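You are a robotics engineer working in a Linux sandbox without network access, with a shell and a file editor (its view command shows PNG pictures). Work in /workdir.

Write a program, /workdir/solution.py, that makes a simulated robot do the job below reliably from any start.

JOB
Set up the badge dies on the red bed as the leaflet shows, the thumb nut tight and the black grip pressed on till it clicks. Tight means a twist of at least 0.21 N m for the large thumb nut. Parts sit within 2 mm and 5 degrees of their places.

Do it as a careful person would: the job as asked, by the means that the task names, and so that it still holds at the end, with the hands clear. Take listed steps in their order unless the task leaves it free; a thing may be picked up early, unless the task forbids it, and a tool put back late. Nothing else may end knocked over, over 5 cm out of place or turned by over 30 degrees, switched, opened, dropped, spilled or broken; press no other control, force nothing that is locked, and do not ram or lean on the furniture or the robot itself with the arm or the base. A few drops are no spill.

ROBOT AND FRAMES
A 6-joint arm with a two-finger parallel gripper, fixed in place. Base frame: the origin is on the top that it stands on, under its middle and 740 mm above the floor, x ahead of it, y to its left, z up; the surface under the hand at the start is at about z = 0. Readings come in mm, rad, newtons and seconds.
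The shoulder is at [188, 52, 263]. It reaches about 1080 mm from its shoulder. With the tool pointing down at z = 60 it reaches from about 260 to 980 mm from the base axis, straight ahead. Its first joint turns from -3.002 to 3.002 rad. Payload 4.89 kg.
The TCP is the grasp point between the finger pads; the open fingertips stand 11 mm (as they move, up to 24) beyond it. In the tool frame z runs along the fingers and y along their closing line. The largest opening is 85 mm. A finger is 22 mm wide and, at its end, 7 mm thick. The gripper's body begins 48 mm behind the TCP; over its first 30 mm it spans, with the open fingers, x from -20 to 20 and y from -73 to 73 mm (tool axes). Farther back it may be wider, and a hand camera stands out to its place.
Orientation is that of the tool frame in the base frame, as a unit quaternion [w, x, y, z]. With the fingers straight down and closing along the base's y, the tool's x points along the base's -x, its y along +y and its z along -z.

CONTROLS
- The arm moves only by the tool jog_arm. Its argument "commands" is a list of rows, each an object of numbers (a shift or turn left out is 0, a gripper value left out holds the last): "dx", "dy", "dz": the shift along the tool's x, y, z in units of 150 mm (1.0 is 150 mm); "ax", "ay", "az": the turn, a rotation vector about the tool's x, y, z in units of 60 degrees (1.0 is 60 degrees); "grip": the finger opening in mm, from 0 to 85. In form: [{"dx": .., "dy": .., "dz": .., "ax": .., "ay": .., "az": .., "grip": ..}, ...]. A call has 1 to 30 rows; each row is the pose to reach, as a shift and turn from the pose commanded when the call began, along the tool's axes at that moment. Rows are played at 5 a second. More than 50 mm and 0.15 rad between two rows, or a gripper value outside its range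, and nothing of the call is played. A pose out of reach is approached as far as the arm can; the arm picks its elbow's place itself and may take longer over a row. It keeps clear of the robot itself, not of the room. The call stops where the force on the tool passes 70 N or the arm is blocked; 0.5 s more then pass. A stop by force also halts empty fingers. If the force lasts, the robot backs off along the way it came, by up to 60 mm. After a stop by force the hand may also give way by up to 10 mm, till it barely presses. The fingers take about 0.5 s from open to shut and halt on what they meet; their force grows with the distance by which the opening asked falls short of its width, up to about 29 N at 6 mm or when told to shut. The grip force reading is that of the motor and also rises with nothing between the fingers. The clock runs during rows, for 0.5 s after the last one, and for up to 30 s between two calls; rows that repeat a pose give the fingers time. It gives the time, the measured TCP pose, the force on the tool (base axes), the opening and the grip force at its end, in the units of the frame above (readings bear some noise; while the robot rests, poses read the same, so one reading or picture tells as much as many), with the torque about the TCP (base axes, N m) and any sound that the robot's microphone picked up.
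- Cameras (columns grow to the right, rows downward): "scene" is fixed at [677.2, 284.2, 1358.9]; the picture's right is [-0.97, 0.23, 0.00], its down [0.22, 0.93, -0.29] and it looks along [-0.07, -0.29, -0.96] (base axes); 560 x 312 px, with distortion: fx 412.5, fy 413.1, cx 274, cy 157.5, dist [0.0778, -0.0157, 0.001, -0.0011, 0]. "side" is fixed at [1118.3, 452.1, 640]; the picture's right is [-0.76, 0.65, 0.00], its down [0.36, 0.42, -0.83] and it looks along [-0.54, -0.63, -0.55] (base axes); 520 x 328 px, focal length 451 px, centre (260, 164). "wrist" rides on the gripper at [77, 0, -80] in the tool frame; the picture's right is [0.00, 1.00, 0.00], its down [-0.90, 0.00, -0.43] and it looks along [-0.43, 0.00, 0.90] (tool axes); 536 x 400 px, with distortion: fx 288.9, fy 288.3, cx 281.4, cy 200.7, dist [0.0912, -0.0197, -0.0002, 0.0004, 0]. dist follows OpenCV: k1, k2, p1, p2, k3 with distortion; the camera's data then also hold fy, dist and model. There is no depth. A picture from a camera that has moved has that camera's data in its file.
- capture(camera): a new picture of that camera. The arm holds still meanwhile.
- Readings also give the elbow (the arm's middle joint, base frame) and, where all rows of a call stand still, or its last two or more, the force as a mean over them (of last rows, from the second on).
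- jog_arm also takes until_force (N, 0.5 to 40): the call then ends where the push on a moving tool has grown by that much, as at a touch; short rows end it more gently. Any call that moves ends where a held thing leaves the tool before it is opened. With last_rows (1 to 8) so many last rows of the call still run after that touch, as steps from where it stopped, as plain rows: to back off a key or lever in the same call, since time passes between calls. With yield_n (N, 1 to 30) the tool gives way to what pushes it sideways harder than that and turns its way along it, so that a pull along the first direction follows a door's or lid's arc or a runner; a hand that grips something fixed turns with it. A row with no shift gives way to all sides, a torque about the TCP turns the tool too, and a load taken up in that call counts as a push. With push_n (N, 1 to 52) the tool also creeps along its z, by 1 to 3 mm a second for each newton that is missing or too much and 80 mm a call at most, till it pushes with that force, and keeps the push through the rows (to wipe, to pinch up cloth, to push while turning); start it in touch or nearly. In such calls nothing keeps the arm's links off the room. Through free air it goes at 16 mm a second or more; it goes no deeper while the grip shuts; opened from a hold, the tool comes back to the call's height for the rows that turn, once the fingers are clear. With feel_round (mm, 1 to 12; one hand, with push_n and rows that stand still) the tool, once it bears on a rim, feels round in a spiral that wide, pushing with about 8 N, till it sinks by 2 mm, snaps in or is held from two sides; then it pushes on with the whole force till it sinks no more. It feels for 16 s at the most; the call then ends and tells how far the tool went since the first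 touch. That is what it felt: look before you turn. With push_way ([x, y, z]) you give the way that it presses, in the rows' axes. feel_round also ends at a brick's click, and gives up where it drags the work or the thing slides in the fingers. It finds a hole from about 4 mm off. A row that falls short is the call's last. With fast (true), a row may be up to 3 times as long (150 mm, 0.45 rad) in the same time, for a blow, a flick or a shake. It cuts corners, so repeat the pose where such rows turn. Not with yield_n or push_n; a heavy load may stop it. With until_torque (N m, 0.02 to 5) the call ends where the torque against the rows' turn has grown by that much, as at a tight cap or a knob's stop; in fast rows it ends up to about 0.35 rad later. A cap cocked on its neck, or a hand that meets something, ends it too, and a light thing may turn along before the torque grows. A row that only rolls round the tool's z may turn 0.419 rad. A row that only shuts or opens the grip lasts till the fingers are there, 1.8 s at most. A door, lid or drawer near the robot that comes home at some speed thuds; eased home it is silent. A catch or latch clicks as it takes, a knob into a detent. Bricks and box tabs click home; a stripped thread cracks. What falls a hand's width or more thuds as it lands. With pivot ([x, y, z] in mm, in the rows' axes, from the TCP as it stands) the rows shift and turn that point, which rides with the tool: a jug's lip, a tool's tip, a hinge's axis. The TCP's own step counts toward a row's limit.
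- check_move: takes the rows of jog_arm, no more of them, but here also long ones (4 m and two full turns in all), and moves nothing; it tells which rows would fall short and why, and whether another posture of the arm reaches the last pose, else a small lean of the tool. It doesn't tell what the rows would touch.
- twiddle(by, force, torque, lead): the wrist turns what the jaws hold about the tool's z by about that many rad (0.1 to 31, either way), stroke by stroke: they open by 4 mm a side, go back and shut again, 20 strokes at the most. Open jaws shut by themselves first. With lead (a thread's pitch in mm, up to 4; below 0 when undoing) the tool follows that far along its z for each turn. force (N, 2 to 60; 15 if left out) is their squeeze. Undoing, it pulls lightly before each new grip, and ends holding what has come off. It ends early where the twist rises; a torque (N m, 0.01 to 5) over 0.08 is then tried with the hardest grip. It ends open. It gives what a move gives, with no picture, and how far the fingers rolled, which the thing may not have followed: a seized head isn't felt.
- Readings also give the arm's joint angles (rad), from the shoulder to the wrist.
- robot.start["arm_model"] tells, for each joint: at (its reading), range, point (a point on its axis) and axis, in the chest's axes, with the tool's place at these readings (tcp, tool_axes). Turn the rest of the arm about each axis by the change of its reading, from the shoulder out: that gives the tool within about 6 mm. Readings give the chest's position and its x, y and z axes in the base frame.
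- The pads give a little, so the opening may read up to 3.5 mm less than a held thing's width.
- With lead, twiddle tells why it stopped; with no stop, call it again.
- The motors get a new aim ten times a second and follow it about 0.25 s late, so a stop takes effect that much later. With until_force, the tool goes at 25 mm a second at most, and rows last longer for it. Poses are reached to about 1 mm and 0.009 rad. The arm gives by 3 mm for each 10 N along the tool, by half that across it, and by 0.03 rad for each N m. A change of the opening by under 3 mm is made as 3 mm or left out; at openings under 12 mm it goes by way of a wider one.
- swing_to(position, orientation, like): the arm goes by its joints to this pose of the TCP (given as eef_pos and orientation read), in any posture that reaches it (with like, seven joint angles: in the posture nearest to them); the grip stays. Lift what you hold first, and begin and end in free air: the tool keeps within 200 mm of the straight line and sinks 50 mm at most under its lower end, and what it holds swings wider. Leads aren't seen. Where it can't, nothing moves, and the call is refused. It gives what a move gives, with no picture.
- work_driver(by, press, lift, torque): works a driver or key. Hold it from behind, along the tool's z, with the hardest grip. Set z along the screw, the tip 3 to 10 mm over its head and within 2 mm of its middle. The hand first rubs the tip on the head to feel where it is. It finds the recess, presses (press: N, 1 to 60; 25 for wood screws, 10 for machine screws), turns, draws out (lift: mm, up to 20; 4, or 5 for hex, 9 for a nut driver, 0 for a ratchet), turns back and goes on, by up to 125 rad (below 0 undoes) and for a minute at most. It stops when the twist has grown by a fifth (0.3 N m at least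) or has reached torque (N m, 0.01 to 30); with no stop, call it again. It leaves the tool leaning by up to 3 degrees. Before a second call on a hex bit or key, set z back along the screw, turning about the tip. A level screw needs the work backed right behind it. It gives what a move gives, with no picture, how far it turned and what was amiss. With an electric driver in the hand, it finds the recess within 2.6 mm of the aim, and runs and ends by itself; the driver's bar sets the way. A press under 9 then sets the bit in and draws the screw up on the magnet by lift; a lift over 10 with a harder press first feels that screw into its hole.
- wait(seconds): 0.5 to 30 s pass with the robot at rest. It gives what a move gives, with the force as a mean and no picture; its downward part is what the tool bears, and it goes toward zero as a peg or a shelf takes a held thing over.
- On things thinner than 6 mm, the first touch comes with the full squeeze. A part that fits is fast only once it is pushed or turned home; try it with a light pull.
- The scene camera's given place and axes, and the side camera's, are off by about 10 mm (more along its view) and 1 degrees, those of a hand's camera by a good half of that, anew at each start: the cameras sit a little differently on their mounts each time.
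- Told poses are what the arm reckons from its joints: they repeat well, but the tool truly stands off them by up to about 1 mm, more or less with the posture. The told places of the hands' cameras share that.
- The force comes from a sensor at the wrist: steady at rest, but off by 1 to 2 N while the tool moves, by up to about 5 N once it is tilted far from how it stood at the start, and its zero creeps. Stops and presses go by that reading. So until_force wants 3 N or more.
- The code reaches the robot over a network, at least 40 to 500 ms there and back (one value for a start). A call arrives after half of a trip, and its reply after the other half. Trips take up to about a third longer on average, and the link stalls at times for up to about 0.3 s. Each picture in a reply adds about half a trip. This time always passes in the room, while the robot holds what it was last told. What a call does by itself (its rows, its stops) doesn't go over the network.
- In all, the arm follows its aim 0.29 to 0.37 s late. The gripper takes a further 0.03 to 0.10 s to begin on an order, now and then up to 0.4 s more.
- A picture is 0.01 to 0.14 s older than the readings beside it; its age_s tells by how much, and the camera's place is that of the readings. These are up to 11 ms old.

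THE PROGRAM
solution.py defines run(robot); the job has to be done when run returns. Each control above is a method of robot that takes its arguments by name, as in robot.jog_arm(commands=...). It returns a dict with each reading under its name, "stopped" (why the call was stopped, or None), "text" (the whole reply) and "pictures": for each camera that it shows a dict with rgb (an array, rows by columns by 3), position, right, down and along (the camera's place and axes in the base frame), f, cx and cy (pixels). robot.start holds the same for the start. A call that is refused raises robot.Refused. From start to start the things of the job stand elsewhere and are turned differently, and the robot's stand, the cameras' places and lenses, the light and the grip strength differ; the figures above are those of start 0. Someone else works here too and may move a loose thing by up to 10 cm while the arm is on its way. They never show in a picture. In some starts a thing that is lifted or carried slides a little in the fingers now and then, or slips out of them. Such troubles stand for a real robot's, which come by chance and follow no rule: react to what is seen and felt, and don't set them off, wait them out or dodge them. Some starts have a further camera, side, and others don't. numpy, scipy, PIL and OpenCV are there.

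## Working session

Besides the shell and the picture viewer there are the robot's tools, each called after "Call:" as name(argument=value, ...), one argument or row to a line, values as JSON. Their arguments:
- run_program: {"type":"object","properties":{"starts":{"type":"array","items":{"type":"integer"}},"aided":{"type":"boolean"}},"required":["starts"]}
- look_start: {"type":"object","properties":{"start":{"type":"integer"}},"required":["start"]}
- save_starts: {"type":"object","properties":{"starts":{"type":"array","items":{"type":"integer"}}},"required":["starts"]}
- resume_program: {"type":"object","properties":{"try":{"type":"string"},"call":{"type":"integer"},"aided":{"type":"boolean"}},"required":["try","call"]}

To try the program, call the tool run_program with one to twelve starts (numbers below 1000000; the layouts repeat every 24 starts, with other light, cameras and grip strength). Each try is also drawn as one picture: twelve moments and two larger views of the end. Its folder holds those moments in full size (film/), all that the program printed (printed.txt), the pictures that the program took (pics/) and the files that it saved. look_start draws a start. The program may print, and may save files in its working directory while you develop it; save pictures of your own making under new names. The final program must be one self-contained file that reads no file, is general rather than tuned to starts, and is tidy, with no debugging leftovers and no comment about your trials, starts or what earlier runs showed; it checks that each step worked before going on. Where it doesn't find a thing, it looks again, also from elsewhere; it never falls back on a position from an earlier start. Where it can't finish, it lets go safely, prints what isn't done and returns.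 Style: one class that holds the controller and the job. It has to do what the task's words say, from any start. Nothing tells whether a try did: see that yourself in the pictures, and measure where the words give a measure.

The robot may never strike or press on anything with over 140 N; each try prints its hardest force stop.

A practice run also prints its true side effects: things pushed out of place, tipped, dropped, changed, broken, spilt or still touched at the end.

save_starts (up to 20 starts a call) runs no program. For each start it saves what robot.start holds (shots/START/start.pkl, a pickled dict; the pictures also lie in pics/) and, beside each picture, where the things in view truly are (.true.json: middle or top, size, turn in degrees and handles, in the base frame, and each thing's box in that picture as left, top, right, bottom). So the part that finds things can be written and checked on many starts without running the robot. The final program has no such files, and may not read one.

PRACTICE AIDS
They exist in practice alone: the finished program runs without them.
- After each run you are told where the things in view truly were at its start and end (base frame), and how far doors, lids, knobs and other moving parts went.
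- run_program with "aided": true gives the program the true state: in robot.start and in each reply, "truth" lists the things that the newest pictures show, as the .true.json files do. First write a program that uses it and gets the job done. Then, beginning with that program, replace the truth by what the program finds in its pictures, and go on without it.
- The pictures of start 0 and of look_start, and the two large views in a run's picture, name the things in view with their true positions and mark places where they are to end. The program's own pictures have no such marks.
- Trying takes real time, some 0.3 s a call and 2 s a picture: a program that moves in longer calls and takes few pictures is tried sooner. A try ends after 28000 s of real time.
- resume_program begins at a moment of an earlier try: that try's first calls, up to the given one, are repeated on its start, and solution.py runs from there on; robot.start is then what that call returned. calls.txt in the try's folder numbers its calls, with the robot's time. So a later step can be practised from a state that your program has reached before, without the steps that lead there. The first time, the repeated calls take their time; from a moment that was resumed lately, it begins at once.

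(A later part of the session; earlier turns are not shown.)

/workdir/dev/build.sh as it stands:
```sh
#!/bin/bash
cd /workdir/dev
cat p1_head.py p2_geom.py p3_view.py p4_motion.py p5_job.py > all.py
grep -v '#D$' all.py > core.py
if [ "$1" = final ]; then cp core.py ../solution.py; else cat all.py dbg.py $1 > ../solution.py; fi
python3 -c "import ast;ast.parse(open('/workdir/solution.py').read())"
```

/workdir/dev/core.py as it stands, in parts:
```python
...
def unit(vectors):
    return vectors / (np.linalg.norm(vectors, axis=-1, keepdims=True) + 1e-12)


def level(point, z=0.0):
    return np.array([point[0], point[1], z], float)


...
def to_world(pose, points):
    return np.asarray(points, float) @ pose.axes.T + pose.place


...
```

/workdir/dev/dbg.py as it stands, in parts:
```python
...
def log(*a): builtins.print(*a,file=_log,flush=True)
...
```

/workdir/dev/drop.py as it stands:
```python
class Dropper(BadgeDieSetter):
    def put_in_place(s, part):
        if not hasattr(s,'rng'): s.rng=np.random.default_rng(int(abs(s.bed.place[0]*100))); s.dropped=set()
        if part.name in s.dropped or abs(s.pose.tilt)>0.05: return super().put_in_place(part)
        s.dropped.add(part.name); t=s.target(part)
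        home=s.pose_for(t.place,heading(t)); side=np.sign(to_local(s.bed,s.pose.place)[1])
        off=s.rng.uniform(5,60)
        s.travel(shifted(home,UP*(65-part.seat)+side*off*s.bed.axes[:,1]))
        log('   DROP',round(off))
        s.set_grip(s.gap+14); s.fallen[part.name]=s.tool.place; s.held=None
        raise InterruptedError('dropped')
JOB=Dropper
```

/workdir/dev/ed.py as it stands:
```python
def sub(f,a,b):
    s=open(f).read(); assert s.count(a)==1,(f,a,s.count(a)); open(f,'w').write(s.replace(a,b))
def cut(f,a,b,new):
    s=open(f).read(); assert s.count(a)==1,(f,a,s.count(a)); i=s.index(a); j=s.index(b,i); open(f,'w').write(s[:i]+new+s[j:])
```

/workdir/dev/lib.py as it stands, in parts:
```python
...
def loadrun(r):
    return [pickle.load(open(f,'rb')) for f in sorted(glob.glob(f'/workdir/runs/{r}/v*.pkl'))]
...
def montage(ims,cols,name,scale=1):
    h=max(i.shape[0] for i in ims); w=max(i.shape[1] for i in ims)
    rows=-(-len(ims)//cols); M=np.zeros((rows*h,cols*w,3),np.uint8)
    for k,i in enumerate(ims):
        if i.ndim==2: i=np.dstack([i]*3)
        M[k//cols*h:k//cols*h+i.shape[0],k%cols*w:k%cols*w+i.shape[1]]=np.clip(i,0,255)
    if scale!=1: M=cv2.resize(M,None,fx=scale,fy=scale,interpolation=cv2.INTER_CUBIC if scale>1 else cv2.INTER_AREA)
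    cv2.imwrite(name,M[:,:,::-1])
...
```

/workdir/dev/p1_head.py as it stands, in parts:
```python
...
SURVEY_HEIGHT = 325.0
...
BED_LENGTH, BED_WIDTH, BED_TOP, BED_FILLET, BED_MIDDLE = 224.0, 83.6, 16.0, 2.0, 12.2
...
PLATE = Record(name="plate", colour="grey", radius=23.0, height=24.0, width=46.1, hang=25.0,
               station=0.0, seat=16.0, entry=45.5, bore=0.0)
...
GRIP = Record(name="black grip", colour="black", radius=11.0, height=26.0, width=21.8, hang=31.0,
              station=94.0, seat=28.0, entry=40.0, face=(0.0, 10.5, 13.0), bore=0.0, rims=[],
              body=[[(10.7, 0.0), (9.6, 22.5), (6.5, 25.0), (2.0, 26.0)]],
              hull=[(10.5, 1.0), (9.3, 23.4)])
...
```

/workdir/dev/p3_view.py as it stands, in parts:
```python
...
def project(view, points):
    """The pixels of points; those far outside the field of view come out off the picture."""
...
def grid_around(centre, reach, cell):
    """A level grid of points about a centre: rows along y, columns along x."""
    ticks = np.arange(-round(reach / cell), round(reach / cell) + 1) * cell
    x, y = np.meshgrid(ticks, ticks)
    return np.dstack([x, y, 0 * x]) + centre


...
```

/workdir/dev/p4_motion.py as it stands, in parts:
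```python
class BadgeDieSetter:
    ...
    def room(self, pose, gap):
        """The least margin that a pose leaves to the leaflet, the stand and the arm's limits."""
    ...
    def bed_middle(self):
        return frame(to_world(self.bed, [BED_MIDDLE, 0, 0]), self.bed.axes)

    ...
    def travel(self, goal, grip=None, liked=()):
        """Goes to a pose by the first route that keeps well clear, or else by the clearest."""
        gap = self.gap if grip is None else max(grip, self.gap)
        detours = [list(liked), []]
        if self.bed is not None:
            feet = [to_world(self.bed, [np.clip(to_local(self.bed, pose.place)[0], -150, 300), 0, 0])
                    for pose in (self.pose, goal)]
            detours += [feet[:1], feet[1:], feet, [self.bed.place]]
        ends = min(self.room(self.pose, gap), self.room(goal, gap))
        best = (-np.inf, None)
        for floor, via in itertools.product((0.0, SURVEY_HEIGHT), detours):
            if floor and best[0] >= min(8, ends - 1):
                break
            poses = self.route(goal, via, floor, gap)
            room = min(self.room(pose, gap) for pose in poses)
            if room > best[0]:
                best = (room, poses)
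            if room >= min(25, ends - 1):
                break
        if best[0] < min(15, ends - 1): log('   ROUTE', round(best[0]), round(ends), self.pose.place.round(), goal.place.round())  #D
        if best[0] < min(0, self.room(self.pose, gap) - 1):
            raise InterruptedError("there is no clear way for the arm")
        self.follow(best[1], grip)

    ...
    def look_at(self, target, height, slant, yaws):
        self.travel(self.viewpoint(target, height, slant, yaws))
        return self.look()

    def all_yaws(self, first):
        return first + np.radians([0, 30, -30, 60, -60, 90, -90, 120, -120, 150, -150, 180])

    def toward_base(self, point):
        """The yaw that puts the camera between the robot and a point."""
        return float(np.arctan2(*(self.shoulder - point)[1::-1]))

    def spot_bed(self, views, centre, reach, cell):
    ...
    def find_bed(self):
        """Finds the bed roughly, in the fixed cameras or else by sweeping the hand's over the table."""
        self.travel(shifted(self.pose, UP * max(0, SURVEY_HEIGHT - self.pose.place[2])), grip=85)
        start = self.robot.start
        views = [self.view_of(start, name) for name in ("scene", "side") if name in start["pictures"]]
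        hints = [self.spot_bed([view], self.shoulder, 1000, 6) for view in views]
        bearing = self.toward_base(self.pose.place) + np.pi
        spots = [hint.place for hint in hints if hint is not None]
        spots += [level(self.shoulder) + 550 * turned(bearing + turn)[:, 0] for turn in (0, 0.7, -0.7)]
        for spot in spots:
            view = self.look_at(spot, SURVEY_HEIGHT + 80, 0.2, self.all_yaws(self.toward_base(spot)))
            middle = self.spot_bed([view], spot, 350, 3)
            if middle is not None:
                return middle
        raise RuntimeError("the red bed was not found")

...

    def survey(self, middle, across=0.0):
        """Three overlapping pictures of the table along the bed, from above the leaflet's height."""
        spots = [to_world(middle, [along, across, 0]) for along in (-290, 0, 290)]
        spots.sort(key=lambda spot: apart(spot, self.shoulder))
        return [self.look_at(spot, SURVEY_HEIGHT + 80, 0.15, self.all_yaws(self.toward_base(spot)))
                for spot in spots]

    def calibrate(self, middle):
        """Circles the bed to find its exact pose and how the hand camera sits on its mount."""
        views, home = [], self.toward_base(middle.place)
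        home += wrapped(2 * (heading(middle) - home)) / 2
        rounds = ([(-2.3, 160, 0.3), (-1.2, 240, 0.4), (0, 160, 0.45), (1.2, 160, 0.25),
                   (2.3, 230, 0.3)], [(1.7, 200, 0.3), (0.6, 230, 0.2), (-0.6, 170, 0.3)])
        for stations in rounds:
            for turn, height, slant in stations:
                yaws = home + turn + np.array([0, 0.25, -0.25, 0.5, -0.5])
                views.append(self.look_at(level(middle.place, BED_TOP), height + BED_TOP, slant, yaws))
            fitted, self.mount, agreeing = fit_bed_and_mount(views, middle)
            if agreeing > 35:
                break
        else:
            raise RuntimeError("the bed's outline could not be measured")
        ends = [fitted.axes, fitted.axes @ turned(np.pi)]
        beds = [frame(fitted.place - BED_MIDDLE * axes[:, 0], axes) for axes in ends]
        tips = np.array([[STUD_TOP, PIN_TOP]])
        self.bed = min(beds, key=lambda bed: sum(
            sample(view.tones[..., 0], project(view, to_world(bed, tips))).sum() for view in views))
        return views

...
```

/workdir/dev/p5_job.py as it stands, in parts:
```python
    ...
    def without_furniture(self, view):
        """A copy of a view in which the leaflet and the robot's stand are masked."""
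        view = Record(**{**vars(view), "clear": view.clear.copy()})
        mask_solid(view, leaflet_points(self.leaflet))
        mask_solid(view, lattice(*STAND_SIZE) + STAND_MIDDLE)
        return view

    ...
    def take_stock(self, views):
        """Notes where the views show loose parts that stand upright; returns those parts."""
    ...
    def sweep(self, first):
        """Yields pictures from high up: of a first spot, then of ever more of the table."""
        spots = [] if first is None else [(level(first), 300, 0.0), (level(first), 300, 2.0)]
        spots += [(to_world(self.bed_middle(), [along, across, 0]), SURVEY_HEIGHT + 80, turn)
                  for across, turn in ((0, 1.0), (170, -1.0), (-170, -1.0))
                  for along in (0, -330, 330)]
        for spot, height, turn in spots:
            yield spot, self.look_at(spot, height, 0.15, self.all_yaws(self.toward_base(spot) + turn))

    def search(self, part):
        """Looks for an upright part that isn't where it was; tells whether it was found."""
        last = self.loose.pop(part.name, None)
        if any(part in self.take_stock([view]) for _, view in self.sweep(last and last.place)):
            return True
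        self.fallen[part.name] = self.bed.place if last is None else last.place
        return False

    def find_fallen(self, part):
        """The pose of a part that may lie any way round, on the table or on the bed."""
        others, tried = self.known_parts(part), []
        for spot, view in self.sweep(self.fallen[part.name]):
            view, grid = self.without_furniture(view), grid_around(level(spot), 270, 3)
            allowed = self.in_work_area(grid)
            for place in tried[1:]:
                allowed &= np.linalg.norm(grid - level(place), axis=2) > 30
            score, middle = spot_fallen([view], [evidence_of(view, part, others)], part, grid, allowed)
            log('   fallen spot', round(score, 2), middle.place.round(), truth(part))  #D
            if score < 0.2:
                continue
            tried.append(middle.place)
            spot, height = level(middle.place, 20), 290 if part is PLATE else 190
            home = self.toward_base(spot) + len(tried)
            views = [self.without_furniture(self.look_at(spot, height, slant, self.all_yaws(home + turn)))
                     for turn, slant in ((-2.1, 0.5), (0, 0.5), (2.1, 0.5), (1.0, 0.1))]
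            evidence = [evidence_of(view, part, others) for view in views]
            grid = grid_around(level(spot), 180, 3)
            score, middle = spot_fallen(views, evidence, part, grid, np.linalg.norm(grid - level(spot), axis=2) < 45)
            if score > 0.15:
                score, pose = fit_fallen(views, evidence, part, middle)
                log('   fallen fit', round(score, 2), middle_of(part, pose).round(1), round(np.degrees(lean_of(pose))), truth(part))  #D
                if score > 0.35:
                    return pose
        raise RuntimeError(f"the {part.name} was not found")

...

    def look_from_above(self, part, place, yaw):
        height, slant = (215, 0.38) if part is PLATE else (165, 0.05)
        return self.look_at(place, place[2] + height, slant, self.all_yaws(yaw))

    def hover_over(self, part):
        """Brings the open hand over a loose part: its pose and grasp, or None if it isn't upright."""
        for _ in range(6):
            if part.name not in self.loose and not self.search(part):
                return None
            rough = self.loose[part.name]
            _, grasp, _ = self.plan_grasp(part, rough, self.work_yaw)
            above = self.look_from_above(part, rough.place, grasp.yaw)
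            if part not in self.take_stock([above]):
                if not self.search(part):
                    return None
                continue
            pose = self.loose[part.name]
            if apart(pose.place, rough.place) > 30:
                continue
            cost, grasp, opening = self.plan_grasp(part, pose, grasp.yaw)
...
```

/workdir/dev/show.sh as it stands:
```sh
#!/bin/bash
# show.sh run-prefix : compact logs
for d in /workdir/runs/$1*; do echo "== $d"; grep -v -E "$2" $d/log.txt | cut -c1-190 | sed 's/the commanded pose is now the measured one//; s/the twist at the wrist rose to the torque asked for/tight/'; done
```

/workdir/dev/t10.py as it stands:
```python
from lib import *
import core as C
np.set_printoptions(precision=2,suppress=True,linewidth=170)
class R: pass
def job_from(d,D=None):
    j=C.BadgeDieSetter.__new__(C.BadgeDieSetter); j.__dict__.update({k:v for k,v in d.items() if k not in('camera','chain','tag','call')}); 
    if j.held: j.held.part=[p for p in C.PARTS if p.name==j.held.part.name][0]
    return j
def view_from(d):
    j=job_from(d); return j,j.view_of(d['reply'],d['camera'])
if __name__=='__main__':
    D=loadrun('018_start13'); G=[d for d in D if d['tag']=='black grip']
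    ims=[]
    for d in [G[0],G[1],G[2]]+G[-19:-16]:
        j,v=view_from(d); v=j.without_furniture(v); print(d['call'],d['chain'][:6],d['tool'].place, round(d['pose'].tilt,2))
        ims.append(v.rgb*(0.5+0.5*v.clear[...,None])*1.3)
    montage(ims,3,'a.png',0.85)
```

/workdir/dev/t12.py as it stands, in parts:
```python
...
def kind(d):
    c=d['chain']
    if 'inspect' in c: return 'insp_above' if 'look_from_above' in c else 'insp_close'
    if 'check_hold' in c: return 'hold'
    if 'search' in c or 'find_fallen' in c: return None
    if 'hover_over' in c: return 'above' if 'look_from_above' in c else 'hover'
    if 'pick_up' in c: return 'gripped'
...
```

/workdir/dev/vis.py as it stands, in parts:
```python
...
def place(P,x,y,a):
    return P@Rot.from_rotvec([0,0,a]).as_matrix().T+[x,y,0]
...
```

```bash
cd /workdir/dev && python3 - <<'EOF'
from ed import *
sub('p4_motion.py','''        ends = min(self.room(self.pose, gap), self.room(goal, gap))
''','''        halfway = (self.pose.place + goal.place) / 2
        detours += [[halfway + out * unit(level(halfway - self.shoulder))] for out in (80, 180, -80)]
        ends = min(self.room(self.pose, gap), self.room(goal, gap))
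''')
sub('p4_motion.py','''    def all_yaws(self, first):''','''    def tour(self, stations):
        """Yields a picture for each station (target, height, slant, yaws) that can be reached."""
        for station in stations:
            try:
                view = self.look_at(*station)
            except InterruptedError as stop:
                log('   SKIPPED', stop, station[0])  #D
                continue
            view.target = station[0]
            yield view

    def high_over(self, spot, turn=0.0, height=SURVEY_HEIGHT + 80):
        """A station that looks nearly straight down on a spot."""
        return level(spot), height, 0.15, self.all_yaws(self.toward_base(spot) + turn)

    def all_yaws(self, first):''')
sub('p4_motion.py','''        for spot in spots:
            view = self.look_at(spot, SURVEY_HEIGHT + 80, 0.2, self.all_yaws(self.toward_base(spot)))
            middle = self.spot_bed([view], spot, 350, 3)
''','''        for view in self.tour(map(self.high_over, spots)):
            middle = self.spot_bed([view], view.target, 350, 3)
''')
cut('p4_motion.py','''        return [self.look_at(spot, SURVEY_HEIGHT + 80, 0.15''','''    def calibrate''','''        return list(self.tour(map(self.high_over, spots)))

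''')
sub('p4_motion.py','''    def survey(self, middle, across=0.0):''','''    def survey(self, middle):''')
sub('p4_motion.py','''[along, across, 0]) for along in (-290''','''[along, 0, 0]) for along in (-290''')
sub('p4_motion.py','''            for turn, height, slant in stations:
                yaws = home + turn + np.array([0, 0.25, -0.25, 0.5, -0.5])
                views.append(self.look_at(level(middle.place, BED_TOP), height + BED_TOP, slant, yaws))
''','''            views += self.tour((level(middle.place, BED_TOP), height + BED_TOP, slant,
                                home + turn + np.array([0, 0.25, -0.25, 0.5, -0.5]))
                               for turn, height, slant in stations)
''')
cut('p5_job.py','''        spots = [] if first is None''','''    def search''','''        near = [self.high_over(first, turn, 300) for turn in (0, 2)]
        return self.tour(near + [self.high_over(to_world(self.bed_middle(), [along, across, 0]), turn)
                                 for across, turn in ((0, 1.0), (170, -1.0), (-170, -1.0))
                                 for along in (0, -330, 330)])

''')
sub('p5_job.py','''        last = self.loose.pop(part.name, None)
        if any(part in self.take_stock([view]) for _, view in self.sweep(last and last.place)):
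            return True
        self.fallen[part.name] = self.bed.place if last is None else last.place
''','''        last = self.loose.pop(part.name, self.bed).place
        if any(part in self.take_stock([view]) for view in self.sweep(last)):
            return True
        self.fallen[part.name] = last
''')
sub('p5_job.py','''        for spot, view in self.sweep(self.fallen[part.name]):
            view, grid = self.without_furniture(view), grid_around(level(spot), 270, 3)
''','''        for view in map(self.without_furniture, self.sweep(self.fallen[part.name])):
            grid = grid_around(view.target, 270, 3)
''')
sub('p5_job.py','''            views = [self.without_furniture(self.look_at(spot, height, slant, self.all_yaws(home + turn)))
                     for turn, slant in ((-2.1, 0.5), (0, 0.5), (2.1, 0.5), (1.0, 0.1))]
''','''            stations = [(spot, height, slant, self.all_yaws(home + turn))
                        for turn, slant in ((-2.1, 0.5), (0, 0.5), (2.1, 0.5), (1.0, 0.1))]
            views = [view] + list(map(self.without_furniture, self.tour(stations)))
''')
sub('p5_job.py','''    def look_from_above(self, part, place, yaw):
        height, slant = (215, 0.38) if part is PLATE else (165, 0.05)
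        return self.look_at(place, place[2] + height, slant, self.all_yaws(yaw))
''','''    def look_from_above(self, part, place, yaw, attempt=0):
        """A picture of a part from above, from another side and more aslant at each attempt."""
        height, slant = (215, 0.38) if part is PLATE else (165, 0.05 + 0.15 * (part is GRIP))
        return self.look_at(place, place[2] + height, max(slant, 0.3 * (attempt > 0)),
                            self.all_yaws(yaw + 0.7 * (-1) ** attempt * attempt))
''')
sub('p5_job.py','''        for _ in range(6):
            if part.name not in self.loose''','''        for attempt in range(5):
            if part.name not in self.loose''')
sub('p5_job.py','''self.look_from_above(part, rough.place, grasp.yaw)''','''self.look_from_above(part, rough.place, grasp.yaw, attempt)''')
EOF
./build.sh drop.py && echo ok
```

```text
ok
```

Call:
run_program(
  starts=[3,8,13],
  aided=true,
)

```text
start 3: the program ran to its end; ended at 619 s after 296 calls; force stops 1, the hardest at 70 N; side effects: none; picture: runs/019_start3/film.png
truly, at the start (base frame, mm): die plate middle [396.0, -382.0, 12.0], turned -9.0 degrees; nylon collar middle [826.0, -368.0, 6.0], turned -46.0 degrees; flat die middle [493.0, -135.0, 13.0], turned 20.0 degrees; blue die ring middle [607.0, -367.0, 8.0], turned 32.0 degrees; cupped die middle [762.0, -174.0, 13.0], turned -47.0 degrees; green die ring middle [358.0, -171.0, 8.0], turned 59.0 degrees; large thumb nut middle [773.0, -295.0, 8.0], turned 137.0 degrees; plate grip middle [322.0, -310.0, 13.0], turned 124.0 degrees; leaflet middle [558.0, -566.0, 133.0], turned 179.0 degrees
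truly, at the end (base frame, mm): die plate middle [594.0, -46.0, 10.0], turned 175.0 degrees; nylon collar middle [826.0, -368.0, 6.0], turned -46.0 degrees; flat die middle [497.0, -130.0, 13.0], turned 14.0 degrees; blue die ring middle [634.0, -442.0, 8.0], turned 2.0 degrees; cupped die middle [762.0, -174.0, 13.0], turned -47.0 degrees; green die ring middle [358.0, -171.0, 8.0], turned 59.0 degrees; large thumb nut middle [773.0, -295.0, 8.0], turned 137.0 degrees; plate grip middle [322.0, -310.0, 13.0], turned 124.0 degrees
Stopped: the plate could not be fitted. Not done: plate, nylon collar, thumb nut, flat die, cupped die, blue ring, green ring, black grip.

start 8: the program ran to its end; ended at 1147 s after 398 calls; force stops 4, the hardest at 100 N; side effects: none; picture: runs/019_start8/film.png
truly, at the start (base frame, mm): die plate middle [439.0, -81.0, 12.0], turned -160.0 degrees; nylon collar middle [642.0, -246.0, 6.0], turned 64.0 degrees; flat die middle [296.0, -195.0, 13.0], turned 136.0 degrees; blue die ring middle [779.0, -20.0, 8.0], turned 89.0 degrees; cupped die middle [688.0, -178.0, 13.0], turned 124.0 degrees; green die ring middle [380.0, -275.0, 8.0], turned -114.0 degrees; large thumb nut middle [560.0, -253.0, 8.0], turned -6.0 degrees; plate grip middle [476.0, -291.0, 13.0], turned 115.0 degrees; bead tube middle [-11.0, -485.0, 37.0], turned 170.0 degrees; paint bottle middle [-23.0, -607.0, 47.0], turned -147.0 degrees; leaflet middle [600.0, -484.0, 133.0], turned -173.0 degrees
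truly, at the end (base frame, mm): die plate middle [508.0, -181.0, 28.0], turned -173.0 degrees; nylon collar middle [522.0, -179.0, 34.0], turned 144.0 degrees; flat die middle [296.0, -195.0, 13.0], turned 136.0 degrees; blue die ring middle [779.0, -20.0, 8.0], turned 89.0 degrees; cupped die middle [688.0, -178.0, 13.0], turned 124.0 degrees; green die ring middle [380.0, -275.0, 8.0], turned -114.0 degrees; large thumb nut middle [522.0, -180.0, 47.0], turned -17.0 degrees; plate grip middle [476.0, -291.0, 13.0], turned 115.0 degrees; leaflet middle [600.0, -484.0, 133.0], turned -173.0 degrees
Stopped: the thumb nut could not be fitted. Not done: thumb nut, flat die, cupped die, blue ring, green ring, black grip.

start 13: the program ran to its end; ended at 633 s after 302 calls; force stops 0; side effects: none; picture: runs/019_start13/film.png
truly, at the start (base frame, mm): die plate middle [498.0, -247.0, 12.0], turned -20.0 degrees; nylon collar middle [622.0, -37.0, 6.0], turned -19.0 degrees; flat die middle [303.0, -182.0, 13.0], turned -126.0 degrees; blue die ring middle [700.0, -242.0, 8.0], turned 2.0 degrees; cupped die middle [844.0, -104.0, 13.0], turned -173.0 degrees; green die ring middle [413.0, 11.0, 8.0], turned 26.0 degrees; large thumb nut middle [767.0, -9.0, 8.0], turned 172.0 degrees; plate grip middle [269.0, -26.0, 13.0], turned 56.0 degrees
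truly, at the end (base frame, mm): die plate middle [597.0, 50.0, 11.0], turned 8.0 degrees; nylon collar middle [622.0, -37.0, 6.0], turned -19.0 degrees; flat die middle [303.0, -182.0, 13.0], turned -126.0 degrees; blue die ring middle [702.0, -248.0, 8.0], turned 1.0 degrees; cupped die middle [844.0, -104.0, 13.0], turned -173.0 degrees; green die ring middle [413.0, 11.0, 8.0], turned 26.0 degrees; large thumb nut middle [767.0, -9.0, 8.0], turned 172.0 degrees; plate grip middle [269.0, -26.0, 13.0], turned 56.0 degrees
Stopped: the plate could not be fitted. Not done: plate, nylon collar, thumb nut, flat die, cupped die, blue ring, green ring, black grip.
```

```bash
cd /workdir/dev && cat > brief.sh <<'EOF'
#!/bin/bash
./show.sh $1 '^   (stock|grasp 0|gripped|twiddle None|hover share (1|0.[6-9])|inspect [a-z ]* (1|0.[6-9])|touch (-|)[01]\.|hold [0-9.]+ (-|)[01]\.[0-9] (1|0.[6-9])|INTERRUPTED (dropped|stopped in row [0-9]+: the held)|touch [67]\.|.*heard: snap|push [23]|twiddle tight|fallen spot 0\.[01])'"$2"
EOF
chmod +x brief.sh; ./brief.sh 019
```

```text
== /workdir/runs/019_start13
plate
   DROP 37
   fallen spot 0.89 [ 596. -225.   34.] T[595, -232, 11] y-170 t152
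   fallen fit 0.9 [ 595.5 -227.6   19.5] 40 T[595, -232, 11] y-170 t152
   rescue 0.0 0.0 60.0 [ 596. -228.   32.]
   rescue grip 45.1
   set down 0.9 [597.  49.   0.] -0.01 -0.4
   fallen spot 0.82 [612.  46.  10.] T[597, 49, 11] y7 t156
   fallen fit 0.82 [598.4  46.5  14.5] 25 T[597, 49, 11] y7 t156
   rescue 0.0 0.0 60.0 [598.  46.  27.]
   rescue grip 46.9
   set down 0.0 [597.  49.   0.] -0.01 -0.7
   fallen spot 0.83 [606.  46.  10.] T[596, 50, 11] y7 t156
   fallen fit 0.81 [596.4  47.   16. ] 24 T[596, 50, 11] y7 t156
   rescue 0.0 0.0 60.0 [596.  47.  29.]
   rescue grip 46.4
   set down 0.0 [597.  49.   0.] -0.02 1.2
   fallen spot 0.83 [609.  46.  10.] T[598, 49, 11] y7 t156
   fallen fit 0.82 [597.4  46.   18. ] 31 T[598, 49, 11] y7 t156
   rescue 0.0 0.0 60.0 [597.  46.  31.]
   rescue grip 46.9
   set down 0.0 [597.  49.   0.] -0.02 0.9
   fallen spot 0.84 [615.  46.  10.] T[599, 49, 11] y7 t156
   fallen fit 0.83 [598.9  46.   17. ] 32 T[599, 49, 11] y7 t156
   rescue 0.0 0.0 60.0 [599.  46.  30.]
   rescue grip 46.9
   set down 0.0 [597.  49.   0.] -0.01 -0.2
   fallen spot 0.84 [612.  46.  10.] T[598, 49, 11] y7 t156
   fallen fit 0.8 [597.9  47.   13.5] 18 T[598, 49, 11] y7 t156
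   rescue 0.0 0.0 60.0 [598.  47.  26.]
   rescue grip 46.9
   set down 0.0 [597.  49.   0.] -0.01 0.6
   fallen spot 0.83 [618.  49.  10.] T[598, 50, 11] y7 t156
   fallen fit 0.81 [597.9  47.5  15.5] 26 T[598, 50, 11] y7 t156
   rescue 0.0 0.0 60.0 [598.  47.  28.]
   rescue grip 46.9
   set down 0.0 [597.  49.   0.] -0.01 0.3
   fallen spot 0.84 [609.  46.  10.] T[597, 49, 11] y7 t156
   fallen fit 0.83 [597.4  46.5  16.5] 31 T[597, 49, 11] y7 t156
   rescue 0.0 0.0 60.0 [597.  46.  29.]
   rescue grip 46.4
   set down 0.0 [597.  49.   0.] -0.01 -0.9
   fallen spot 0.83 [609.  46.  10.] T[597, 49, 11] y7 t156
   fallen fit 0.82 [598.4  46.5  15. ] 27 T[597, 49, 11] y7 t156
   rescue 0.0 0.0 60.0 [598.  46.  28.]
   rescue grip 46.9
   set down 0.0 [597.  49.   0.] 0.01 -1.2
   fallen spot 0.83 [609.  46.  10.] T[596, 49, 11] y8 t156
   fallen fit 0.82 [597.9  46.   14.5] 24 T[596, 49, 11] y8 t156
   rescue 0.0 0.0 60.0 [598.  46.  27.]
   rescue grip 46.9
   set down 0.0 [597.  49.   0.] -0.01 -0.4
   fallen spot 0.83 [612.  46.  10.] T[596, 49, 11] y7 t156
   fallen fit 0.82 [596.9  46.   17. ] 30 T[596, 49, 11] y7 t156
   rescue 0.0 0.0 60.0 [597.  46.  30.]
   rescue grip 46.9
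   set down 0.0 [597.  49.   0.] -0.01 0.4
   fallen spot 0.83 [618.  46.  10.] T[597, 48, 11] y7 t156
   fallen fit 0.81 [598.4  46.   15. ] 25 T[597, 48, 11] y7 t156
   rescue 0.0 0.0 60.0 [598.  46.  28.]
   rescue grip 46.4
   set down 0.0 [597.  49.   0.] 0.0 -0.2
   fallen spot 0.82 [609.  46.  10.] T[596, 49, 11] y7 t156
   fallen fit 0.81 [596.9  46.5  14.5] 24 T[596, 49, 11] y7 t156
   rescue 0.0 0.0 60.0 [597.  46.  27.]
   rescue grip 46.9
   set down 0.0 [597.  49.   0.] 0.0 -0.6
FAILED the plate could not be fitted
calls 302 pictures 77 cpu 41 time 633.1
== /workdir/runs/019_start3
plate
   DROP 13
   fallen spot 0.91 [ 528. -319.   34.] T[527, -319, 16] y177 t180
   fallen fit 0.87 [ 527.7 -319.6   26. ] 20 T[527, -319, 16] y177 t180
   rescue 3.1 0.0 60.0 [ 528. -320.   42.]
   [49] jog_arm [] stopped in row 1: the force on the tool passed its limit at 70 N (the readings are from after the stop) [525.9, -327.6, 43.1] 45.9
   rescue grip 45.9
   set down 0.0 [594. -48.   0.] 0.0 5.3
   fallen spot 0.86 [606. -66.  10.] T[591, -64, 10] y174 t179
   fallen fit 0.88 [591.4 -62.6  18. ] 17 T[591, -64, 10] y174 t179
   rescue 0.0 0.0 60.0 [591. -63.  31.]
   rescue grip 45.9
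   set down 0.0 [594. -48.   0.] 0.01 5.1
   fallen spot 0.83 [612. -48.  10.] T[595, -46, 10] y175 t179
   fallen fit 0.86 [594.9 -46.1  17. ] 2 T[595, -46, 10] y175 t179
   rescue 0.0 0.0 60.0 [595. -46.  30.]
   rescue grip 45.9
   set down 0.0 [594. -48.   0.] 0.02 10.2
   fallen spot 0.82 [612. -51.  10.] T[594, -48, 10] y175 t179
   fallen fit 0.86 [593.9 -48.1  17. ] 1 T[594, -48, 10] y175 t179
   rescue 0.0 0.0 60.0 [594. -48.  30.]
   rescue grip 45.9
   set down 0.0 [594. -48.   0.] 0.02 10.2
   fallen spot 0.83 [597. -48.  22.] T[594, -48, 10] y175 t179
   fallen fit 0.87 [593.9 -47.6  17. ] 4 T[594, -48, 10] y175 t179
   rescue 0.0 0.0 60.0 [594. -48.  30.]
   rescue grip 45.9
   set down 0.0 [594. -48.   0.] -0.0 9.1
   fallen spot 0.84 [603. -48.  10.] T[594, -47, 10] y175 t179
   fallen fit 0.87 [593.9 -47.1  16.5] 6 T[594, -47, 10] y175 t179
   rescue 0.0 0.0 60.0 [594. -47.  29.]
   rescue grip 45.9
   set down 0.0 [594. -48.   0.] -0.0 8.1
   fallen spot 0.84 [597. -48.  22.] T[594, -48, 10] y175 t179
   fallen fit 0.87 [594.4 -48.1  17. ] 5 T[594, -48, 10] y175 t179
   rescue 0.0 0.0 60.0 [594. -48.  30.]
   rescue grip 45.9
   set down 0.0 [594. -48.   0.] -0.0 9.0
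   fallen spot 0.83 [597. -48.  22.] T[594, -48, 10] y175 t179
   fallen fit 0.87 [594.4 -48.1  17.5] 6 T[594, -48, 10] y175 t179
   rescue 0.0 0.0 60.0 [594. -48.  30.]
   rescue grip 45.9
   set down 0.0 [594. -48.   0.] 0.01 9.2
   fallen spot 0.84 [612. -51.  10.] T[594, -49, 10] y175 t179
   fallen fit 0.87 [593.9 -48.1  16. ] 3 T[594, -49, 10] y175 t179
   rescue 0.0 0.0 60.0 [594. -48.  29.]
   rescue grip 45.9
   set down 0.0 [594. -48.   0.] 0.0 8.7
   fallen spot 0.84 [603. -48.  10.] T[594, -48, 10] y175 t179
   fallen fit 0.87 [593.9 -48.1  18. ] 10 T[594, -48, 10] y175 t179
   rescue 0.0 0.0 60.0 [594. -48.  31.]
   rescue grip 45.9
   set down 0.0 [594. -48.   0.] 0.0 7.6
   fallen spot 0.85 [609. -51.  10.] T[594, -50, 10] y175 t179
   fallen fit 0.87 [593.9 -49.1  16. ] 4 T[594, -50, 10] y175 t179
   rescue 0.0 0.0 60.0 [594. -49.  29.]
   rescue grip 45.9
   set down 0.0 [594. -48.   0.] 0.0 8.2
   fallen spot 0.84 [609. -51.  10.] T[594, -49, 10] y175 t179
   fallen fit 0.88 [594.4 -48.1  18. ] 17 T[594, -49, 10] y175 t179
   rescue 0.0 0.0 60.0 [594. -48.  31.]
   rescue grip 45.9
   set down 0.0 [594. -48.   0.] 0.01 5.2
   fallen spot 0.84 [612. -48.  10.] T[594, -46, 10] y175 t179
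   fallen fit 0.87 [594.4 -45.1  18.5] 14 T[594, -46, 10] y175 t179
   rescue 0.0 0.0 60.0 [594. -45.  31.]
   rescue grip 45.9
   set down 0.0 [594. -48.   0.] -0.0 7.0
FAILED the plate could not be fitted
calls 296 pictures 77 cpu 39 time 619.1
== /workdir/runs/019_start8
plate
   hover share 0.01 0.55 [438.7 -81.1   0.8] T[504, -70, 12] y-159 t0
   DROP 23
   fallen spot 0.78 [ 518. -146.   10.] T[499, -147, 28] y-178 t0
   fallen fit 0.86 [ 498.6 -147.    26. ] 22 T[499, -147, 28] y-178 t0
   rescue 3.2 0.0 60.0 [ 499. -147.   42.]
   rescue grip 46.0
   set down 0.0 [554. -61.   0.] -0.02 -4.1
   fallen spot 0.84 [572. -61.  10.] T[555, -63, 12] y-173 t0
   fallen fit 0.88 [555.3 -62.7   6. ] 0 T[555, -63, 12] y-173 t0
nylon collar
   DROP 29
   fallen spot 0.62 [ 531. -254.   10.] T[531, -253, 11] y8 t90
   fallen fit 0.5 [ 530.9 -251.7   13.5] 84 T[531, -253, 11] y8 t90
   rescue 0.8 0.38 36.0 [ 530. -246.   28.]
   fallen spot 0.59 [ 531. -252.   22.] T[531, -253, 11] y8 t90
   fallen fit 0.56 [ 531.4 -252.7   13.5] 89 T[531, -253, 11] y8 t90
   rescue 1.3 0.38 36.0 [ 531. -247.   28.]
   fallen spot 0.62 [ 531. -253.   10.] T[531, -253, 11] y8 t90
   fallen fit 0.54 [ 531.4 -252.7   13.5] 90 T[531, -253, 11] y8 t90
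   rescue 1.3 0.5 36.0 [ 531. -245.   28.]
   rescue grip 22.0
   set down 0.5 [ 554. -286.    0.] -1.0 14.2
   fallen spot 0.79 [ 560. -286.   10.] T[561, -285, 6] y175 t0
   fallen fit 0.52 [ 561.3 -284.7    8. ] 10 T[561, -285, 6] y175 t0
thumb nut
   DROP 48
   fallen spot 0.94 [ 532. -281.   10.] T[586, -267, 8] y1 t0
   fallen fit 0.73 [ 531.8 -281.2    7. ] 2 T[586, -267, 8] y1 t0
   twiddle tight -2.1
   fallen spot 0.88 [ 527. -183.   10.] T[522, -180, 47] y-18 t180
   fallen fit 0.59 [ 521.9 -179.8   44. ] 7 T[522, -180, 47] y-18 t180
   rescue 1.0 0.0 44.0 [ 522. -180.   59.]
   rescue grip 29.6
   [264] jog_arm [] stopped in row 4: the force on the tool passed its limit at 87 N (the readings are from after the stop) [521.8, -180.0, 60.1] 29.6
   INTERRUPTED stopped in row 4: the force on the tool passed its limit at 87 N (the readings are from after the stop); 
   [265] jog_arm [] stopped in row 2: the force on the tool passed its limit at 100 N (the readings are from after the stop) [521.2, -180.0, 71.6] 29.6
   INTERRUPTED stopped in row 2: the force on the tool passed its limit at 100 N (the readings are from after the stop); 
   [266] jog_arm [] stopped in row 2: the held thing left the tool [520.7, -179.8, 95.1] 0.0
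   fallen spot 0.85 [ 527. -183.   10.] T[522, -180, 47] y-18 t180
   fallen fit 0.54 [ 522.7 -179.8   46. ] 52 T[522, -180, 47] y-18 t180
   rescue 1.1 0.0 44.0 [ 523. -180.   61.]
   rescue grip 29.3
   [287] jog_arm [] stopped in row 4: the held thing left the tool [524.1, -177.5, 96.8] 0.0
   fallen spot 0.89 [ 527. -184.   10.] T[522, -180, 47] y-18 t180
   fallen fit 0.54 [ 523.1 -180.    46.5] 49 T[522, -180, 47] y-18 t180
   rescue 1.1 -0.25 44.0 [ 526. -181.   61.]
   rescue grip 30.0
   [312] jog_arm [] stopped in row 4: the held thing left the tool [527.3, -174.8, 94.8] 0.0
   fallen spot 0.89 [ 527. -184.   10.] T[522, -180, 47] y-18 t180
   fallen fit 0.57 [ 523.3 -179.8   47. ] 45 T[522, -180, 47] y-18 t180
   rescue 0.9 -0.12 44.0 [ 525. -180.   62.]
   rescue grip 30.0
   [332] jog_arm [] stopped in row 4: the held thing left the tool [526.8, -172.7, 94.3] 0.0
   fallen spot 0.87 [ 527. -185.   10.] T[522, -180, 47] y-18 t180
   fallen fit 0.59 [ 522.8 -180.7   45. ] 7 T[522, -180, 47] y-18 t180
   rescue 0.8 0.0 44.0 [ 523. -181.   60.]
   rescue grip 29.6
   [352] jog_arm [] stopped in row 4: the force on the tool passed its limit at 85 N (the readings are from after the stop) [522.5, -179.9, 61.2] 29.6
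   INTERRUPTED stopped in row 4: the force on the tool passed its limit at 85 N (the readings are from after the stop); 
   [353] jog_arm [] stopped in row 2: the held thing left the tool [522.7, -179.9, 90.6] 0.0
   fallen spot 0.87 [ 529. -183.   10.] T[522, -180, 47] y-18 t180
   fallen fit 0.59 [ 522.7 -179.9   44.5] 5 T[522, -180, 47] y-18 t180
   rescue 0.9 0.0 44.0 [ 523. -180.   59.]
   rescue grip 29.6
   [374] jog_arm [] stopped in row 4: the force on the tool passed its limit at 84 N (the readings are from after the stop) [522.5, -180.0, 60.3] 29.6
   INTERRUPTED stopped in row 4: the force on the tool passed its limit at 84 N (the readings are from after the stop); 
   [375] jog_arm [] stopped in row 2: the held thing left the tool [522.4, -179.6, 90.6] 0.0
   fallen spot 0.88 [ 528. -183.   10.] T[522, -180, 47] y-18 t180
   fallen fit 0.56 [ 522.4 -179.6   46.5] 57 T[522, -180, 47] y-18 t180
   rescue 0.5 0.0 44.0 [ 522. -180.   61.]
   rescue grip 29.6
   [396] jog_arm [] stopped in row 4: the held thing left the tool [522.8, -178.6, 95.9] 0.0
FAILED the thumb nut could not be fitted
calls 398 pictures 109 cpu 35 time 1146.8
```

```bash
cd /workdir/dev && grep -A16 '^thumb nut' ../runs/019_start8/log.txt | cut -c1-200; cat > t18.py <<'EOF'
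from t12 import *
ims=[]
for r in ('019_start8','018_start15'):
  for d in loadrun(r):
    if d['tag']=='thumb nut' and d['call']<262 and (kind(d) or 'find_fallen' in d['chain']):
        j,v=view_from(d); t={t['name']:t for t in d['reply'].get('truth') or []}.get('large thumb nut')
        if not t: continue
        px=C.project(v,np.array(t['centre'],float)); im=cv2.getRectSubPix(v.rgb,(100,100),tuple(map(float,px)))
        im=cv2.resize(im,None,fx=2,fy=2,interpolation=cv2.INTER_CUBIC).clip(0,255).astype(np.uint8); cv2.putText(im,f"{d['call']} {kind(d)} t{t['tilt']}",(2,12),0,0.45,(255,255,255),1); ims.append(im)
montage(ims,7,'a.png')
EOF
python3 t18.py
```

```text
thumb nut
   stock [('thumb nut', 0.82)]
   grasp 0.0 tilt 0 opening 44.4
   hover share 0.97 0.91 [ 586.1 -267.5    0. ] T[586, -267, 8] y1 t0
   gripped 29.6 1.0 [-0.98 -0.15 26.96]
   DROP 48
   INTERRUPTED dropped
   fallen spot 0.94 [ 532. -281.   10.] T[586, -267, 8] y1 t0
   fallen fit 0.73 [ 531.8 -281.2    7. ] 2 T[586, -267, 8] y1 t0
   stock [('thumb nut', 0.76)]
   grasp 0.0 tilt 0 opening 44.4
   hover share 0.65 0.82 [ 532.7 -280.6   -2.8] T[586, -267, 8] y1 t0
   gripped 29.3 0.66 [-0.25 -0.03 30.2 ]
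   hold 29.3 0.0 0.72 0.66 T[521, -180, 64] y18 t180 off[ 0.5 -0.1 -0. ]
   touch 6.4 [-0.1, 0.0, 1.0] [ 0.3 -0.3  6.4]
   twiddle None 1.5
   twiddle the twist at the wrist rose to the torque asked for -2.1
```

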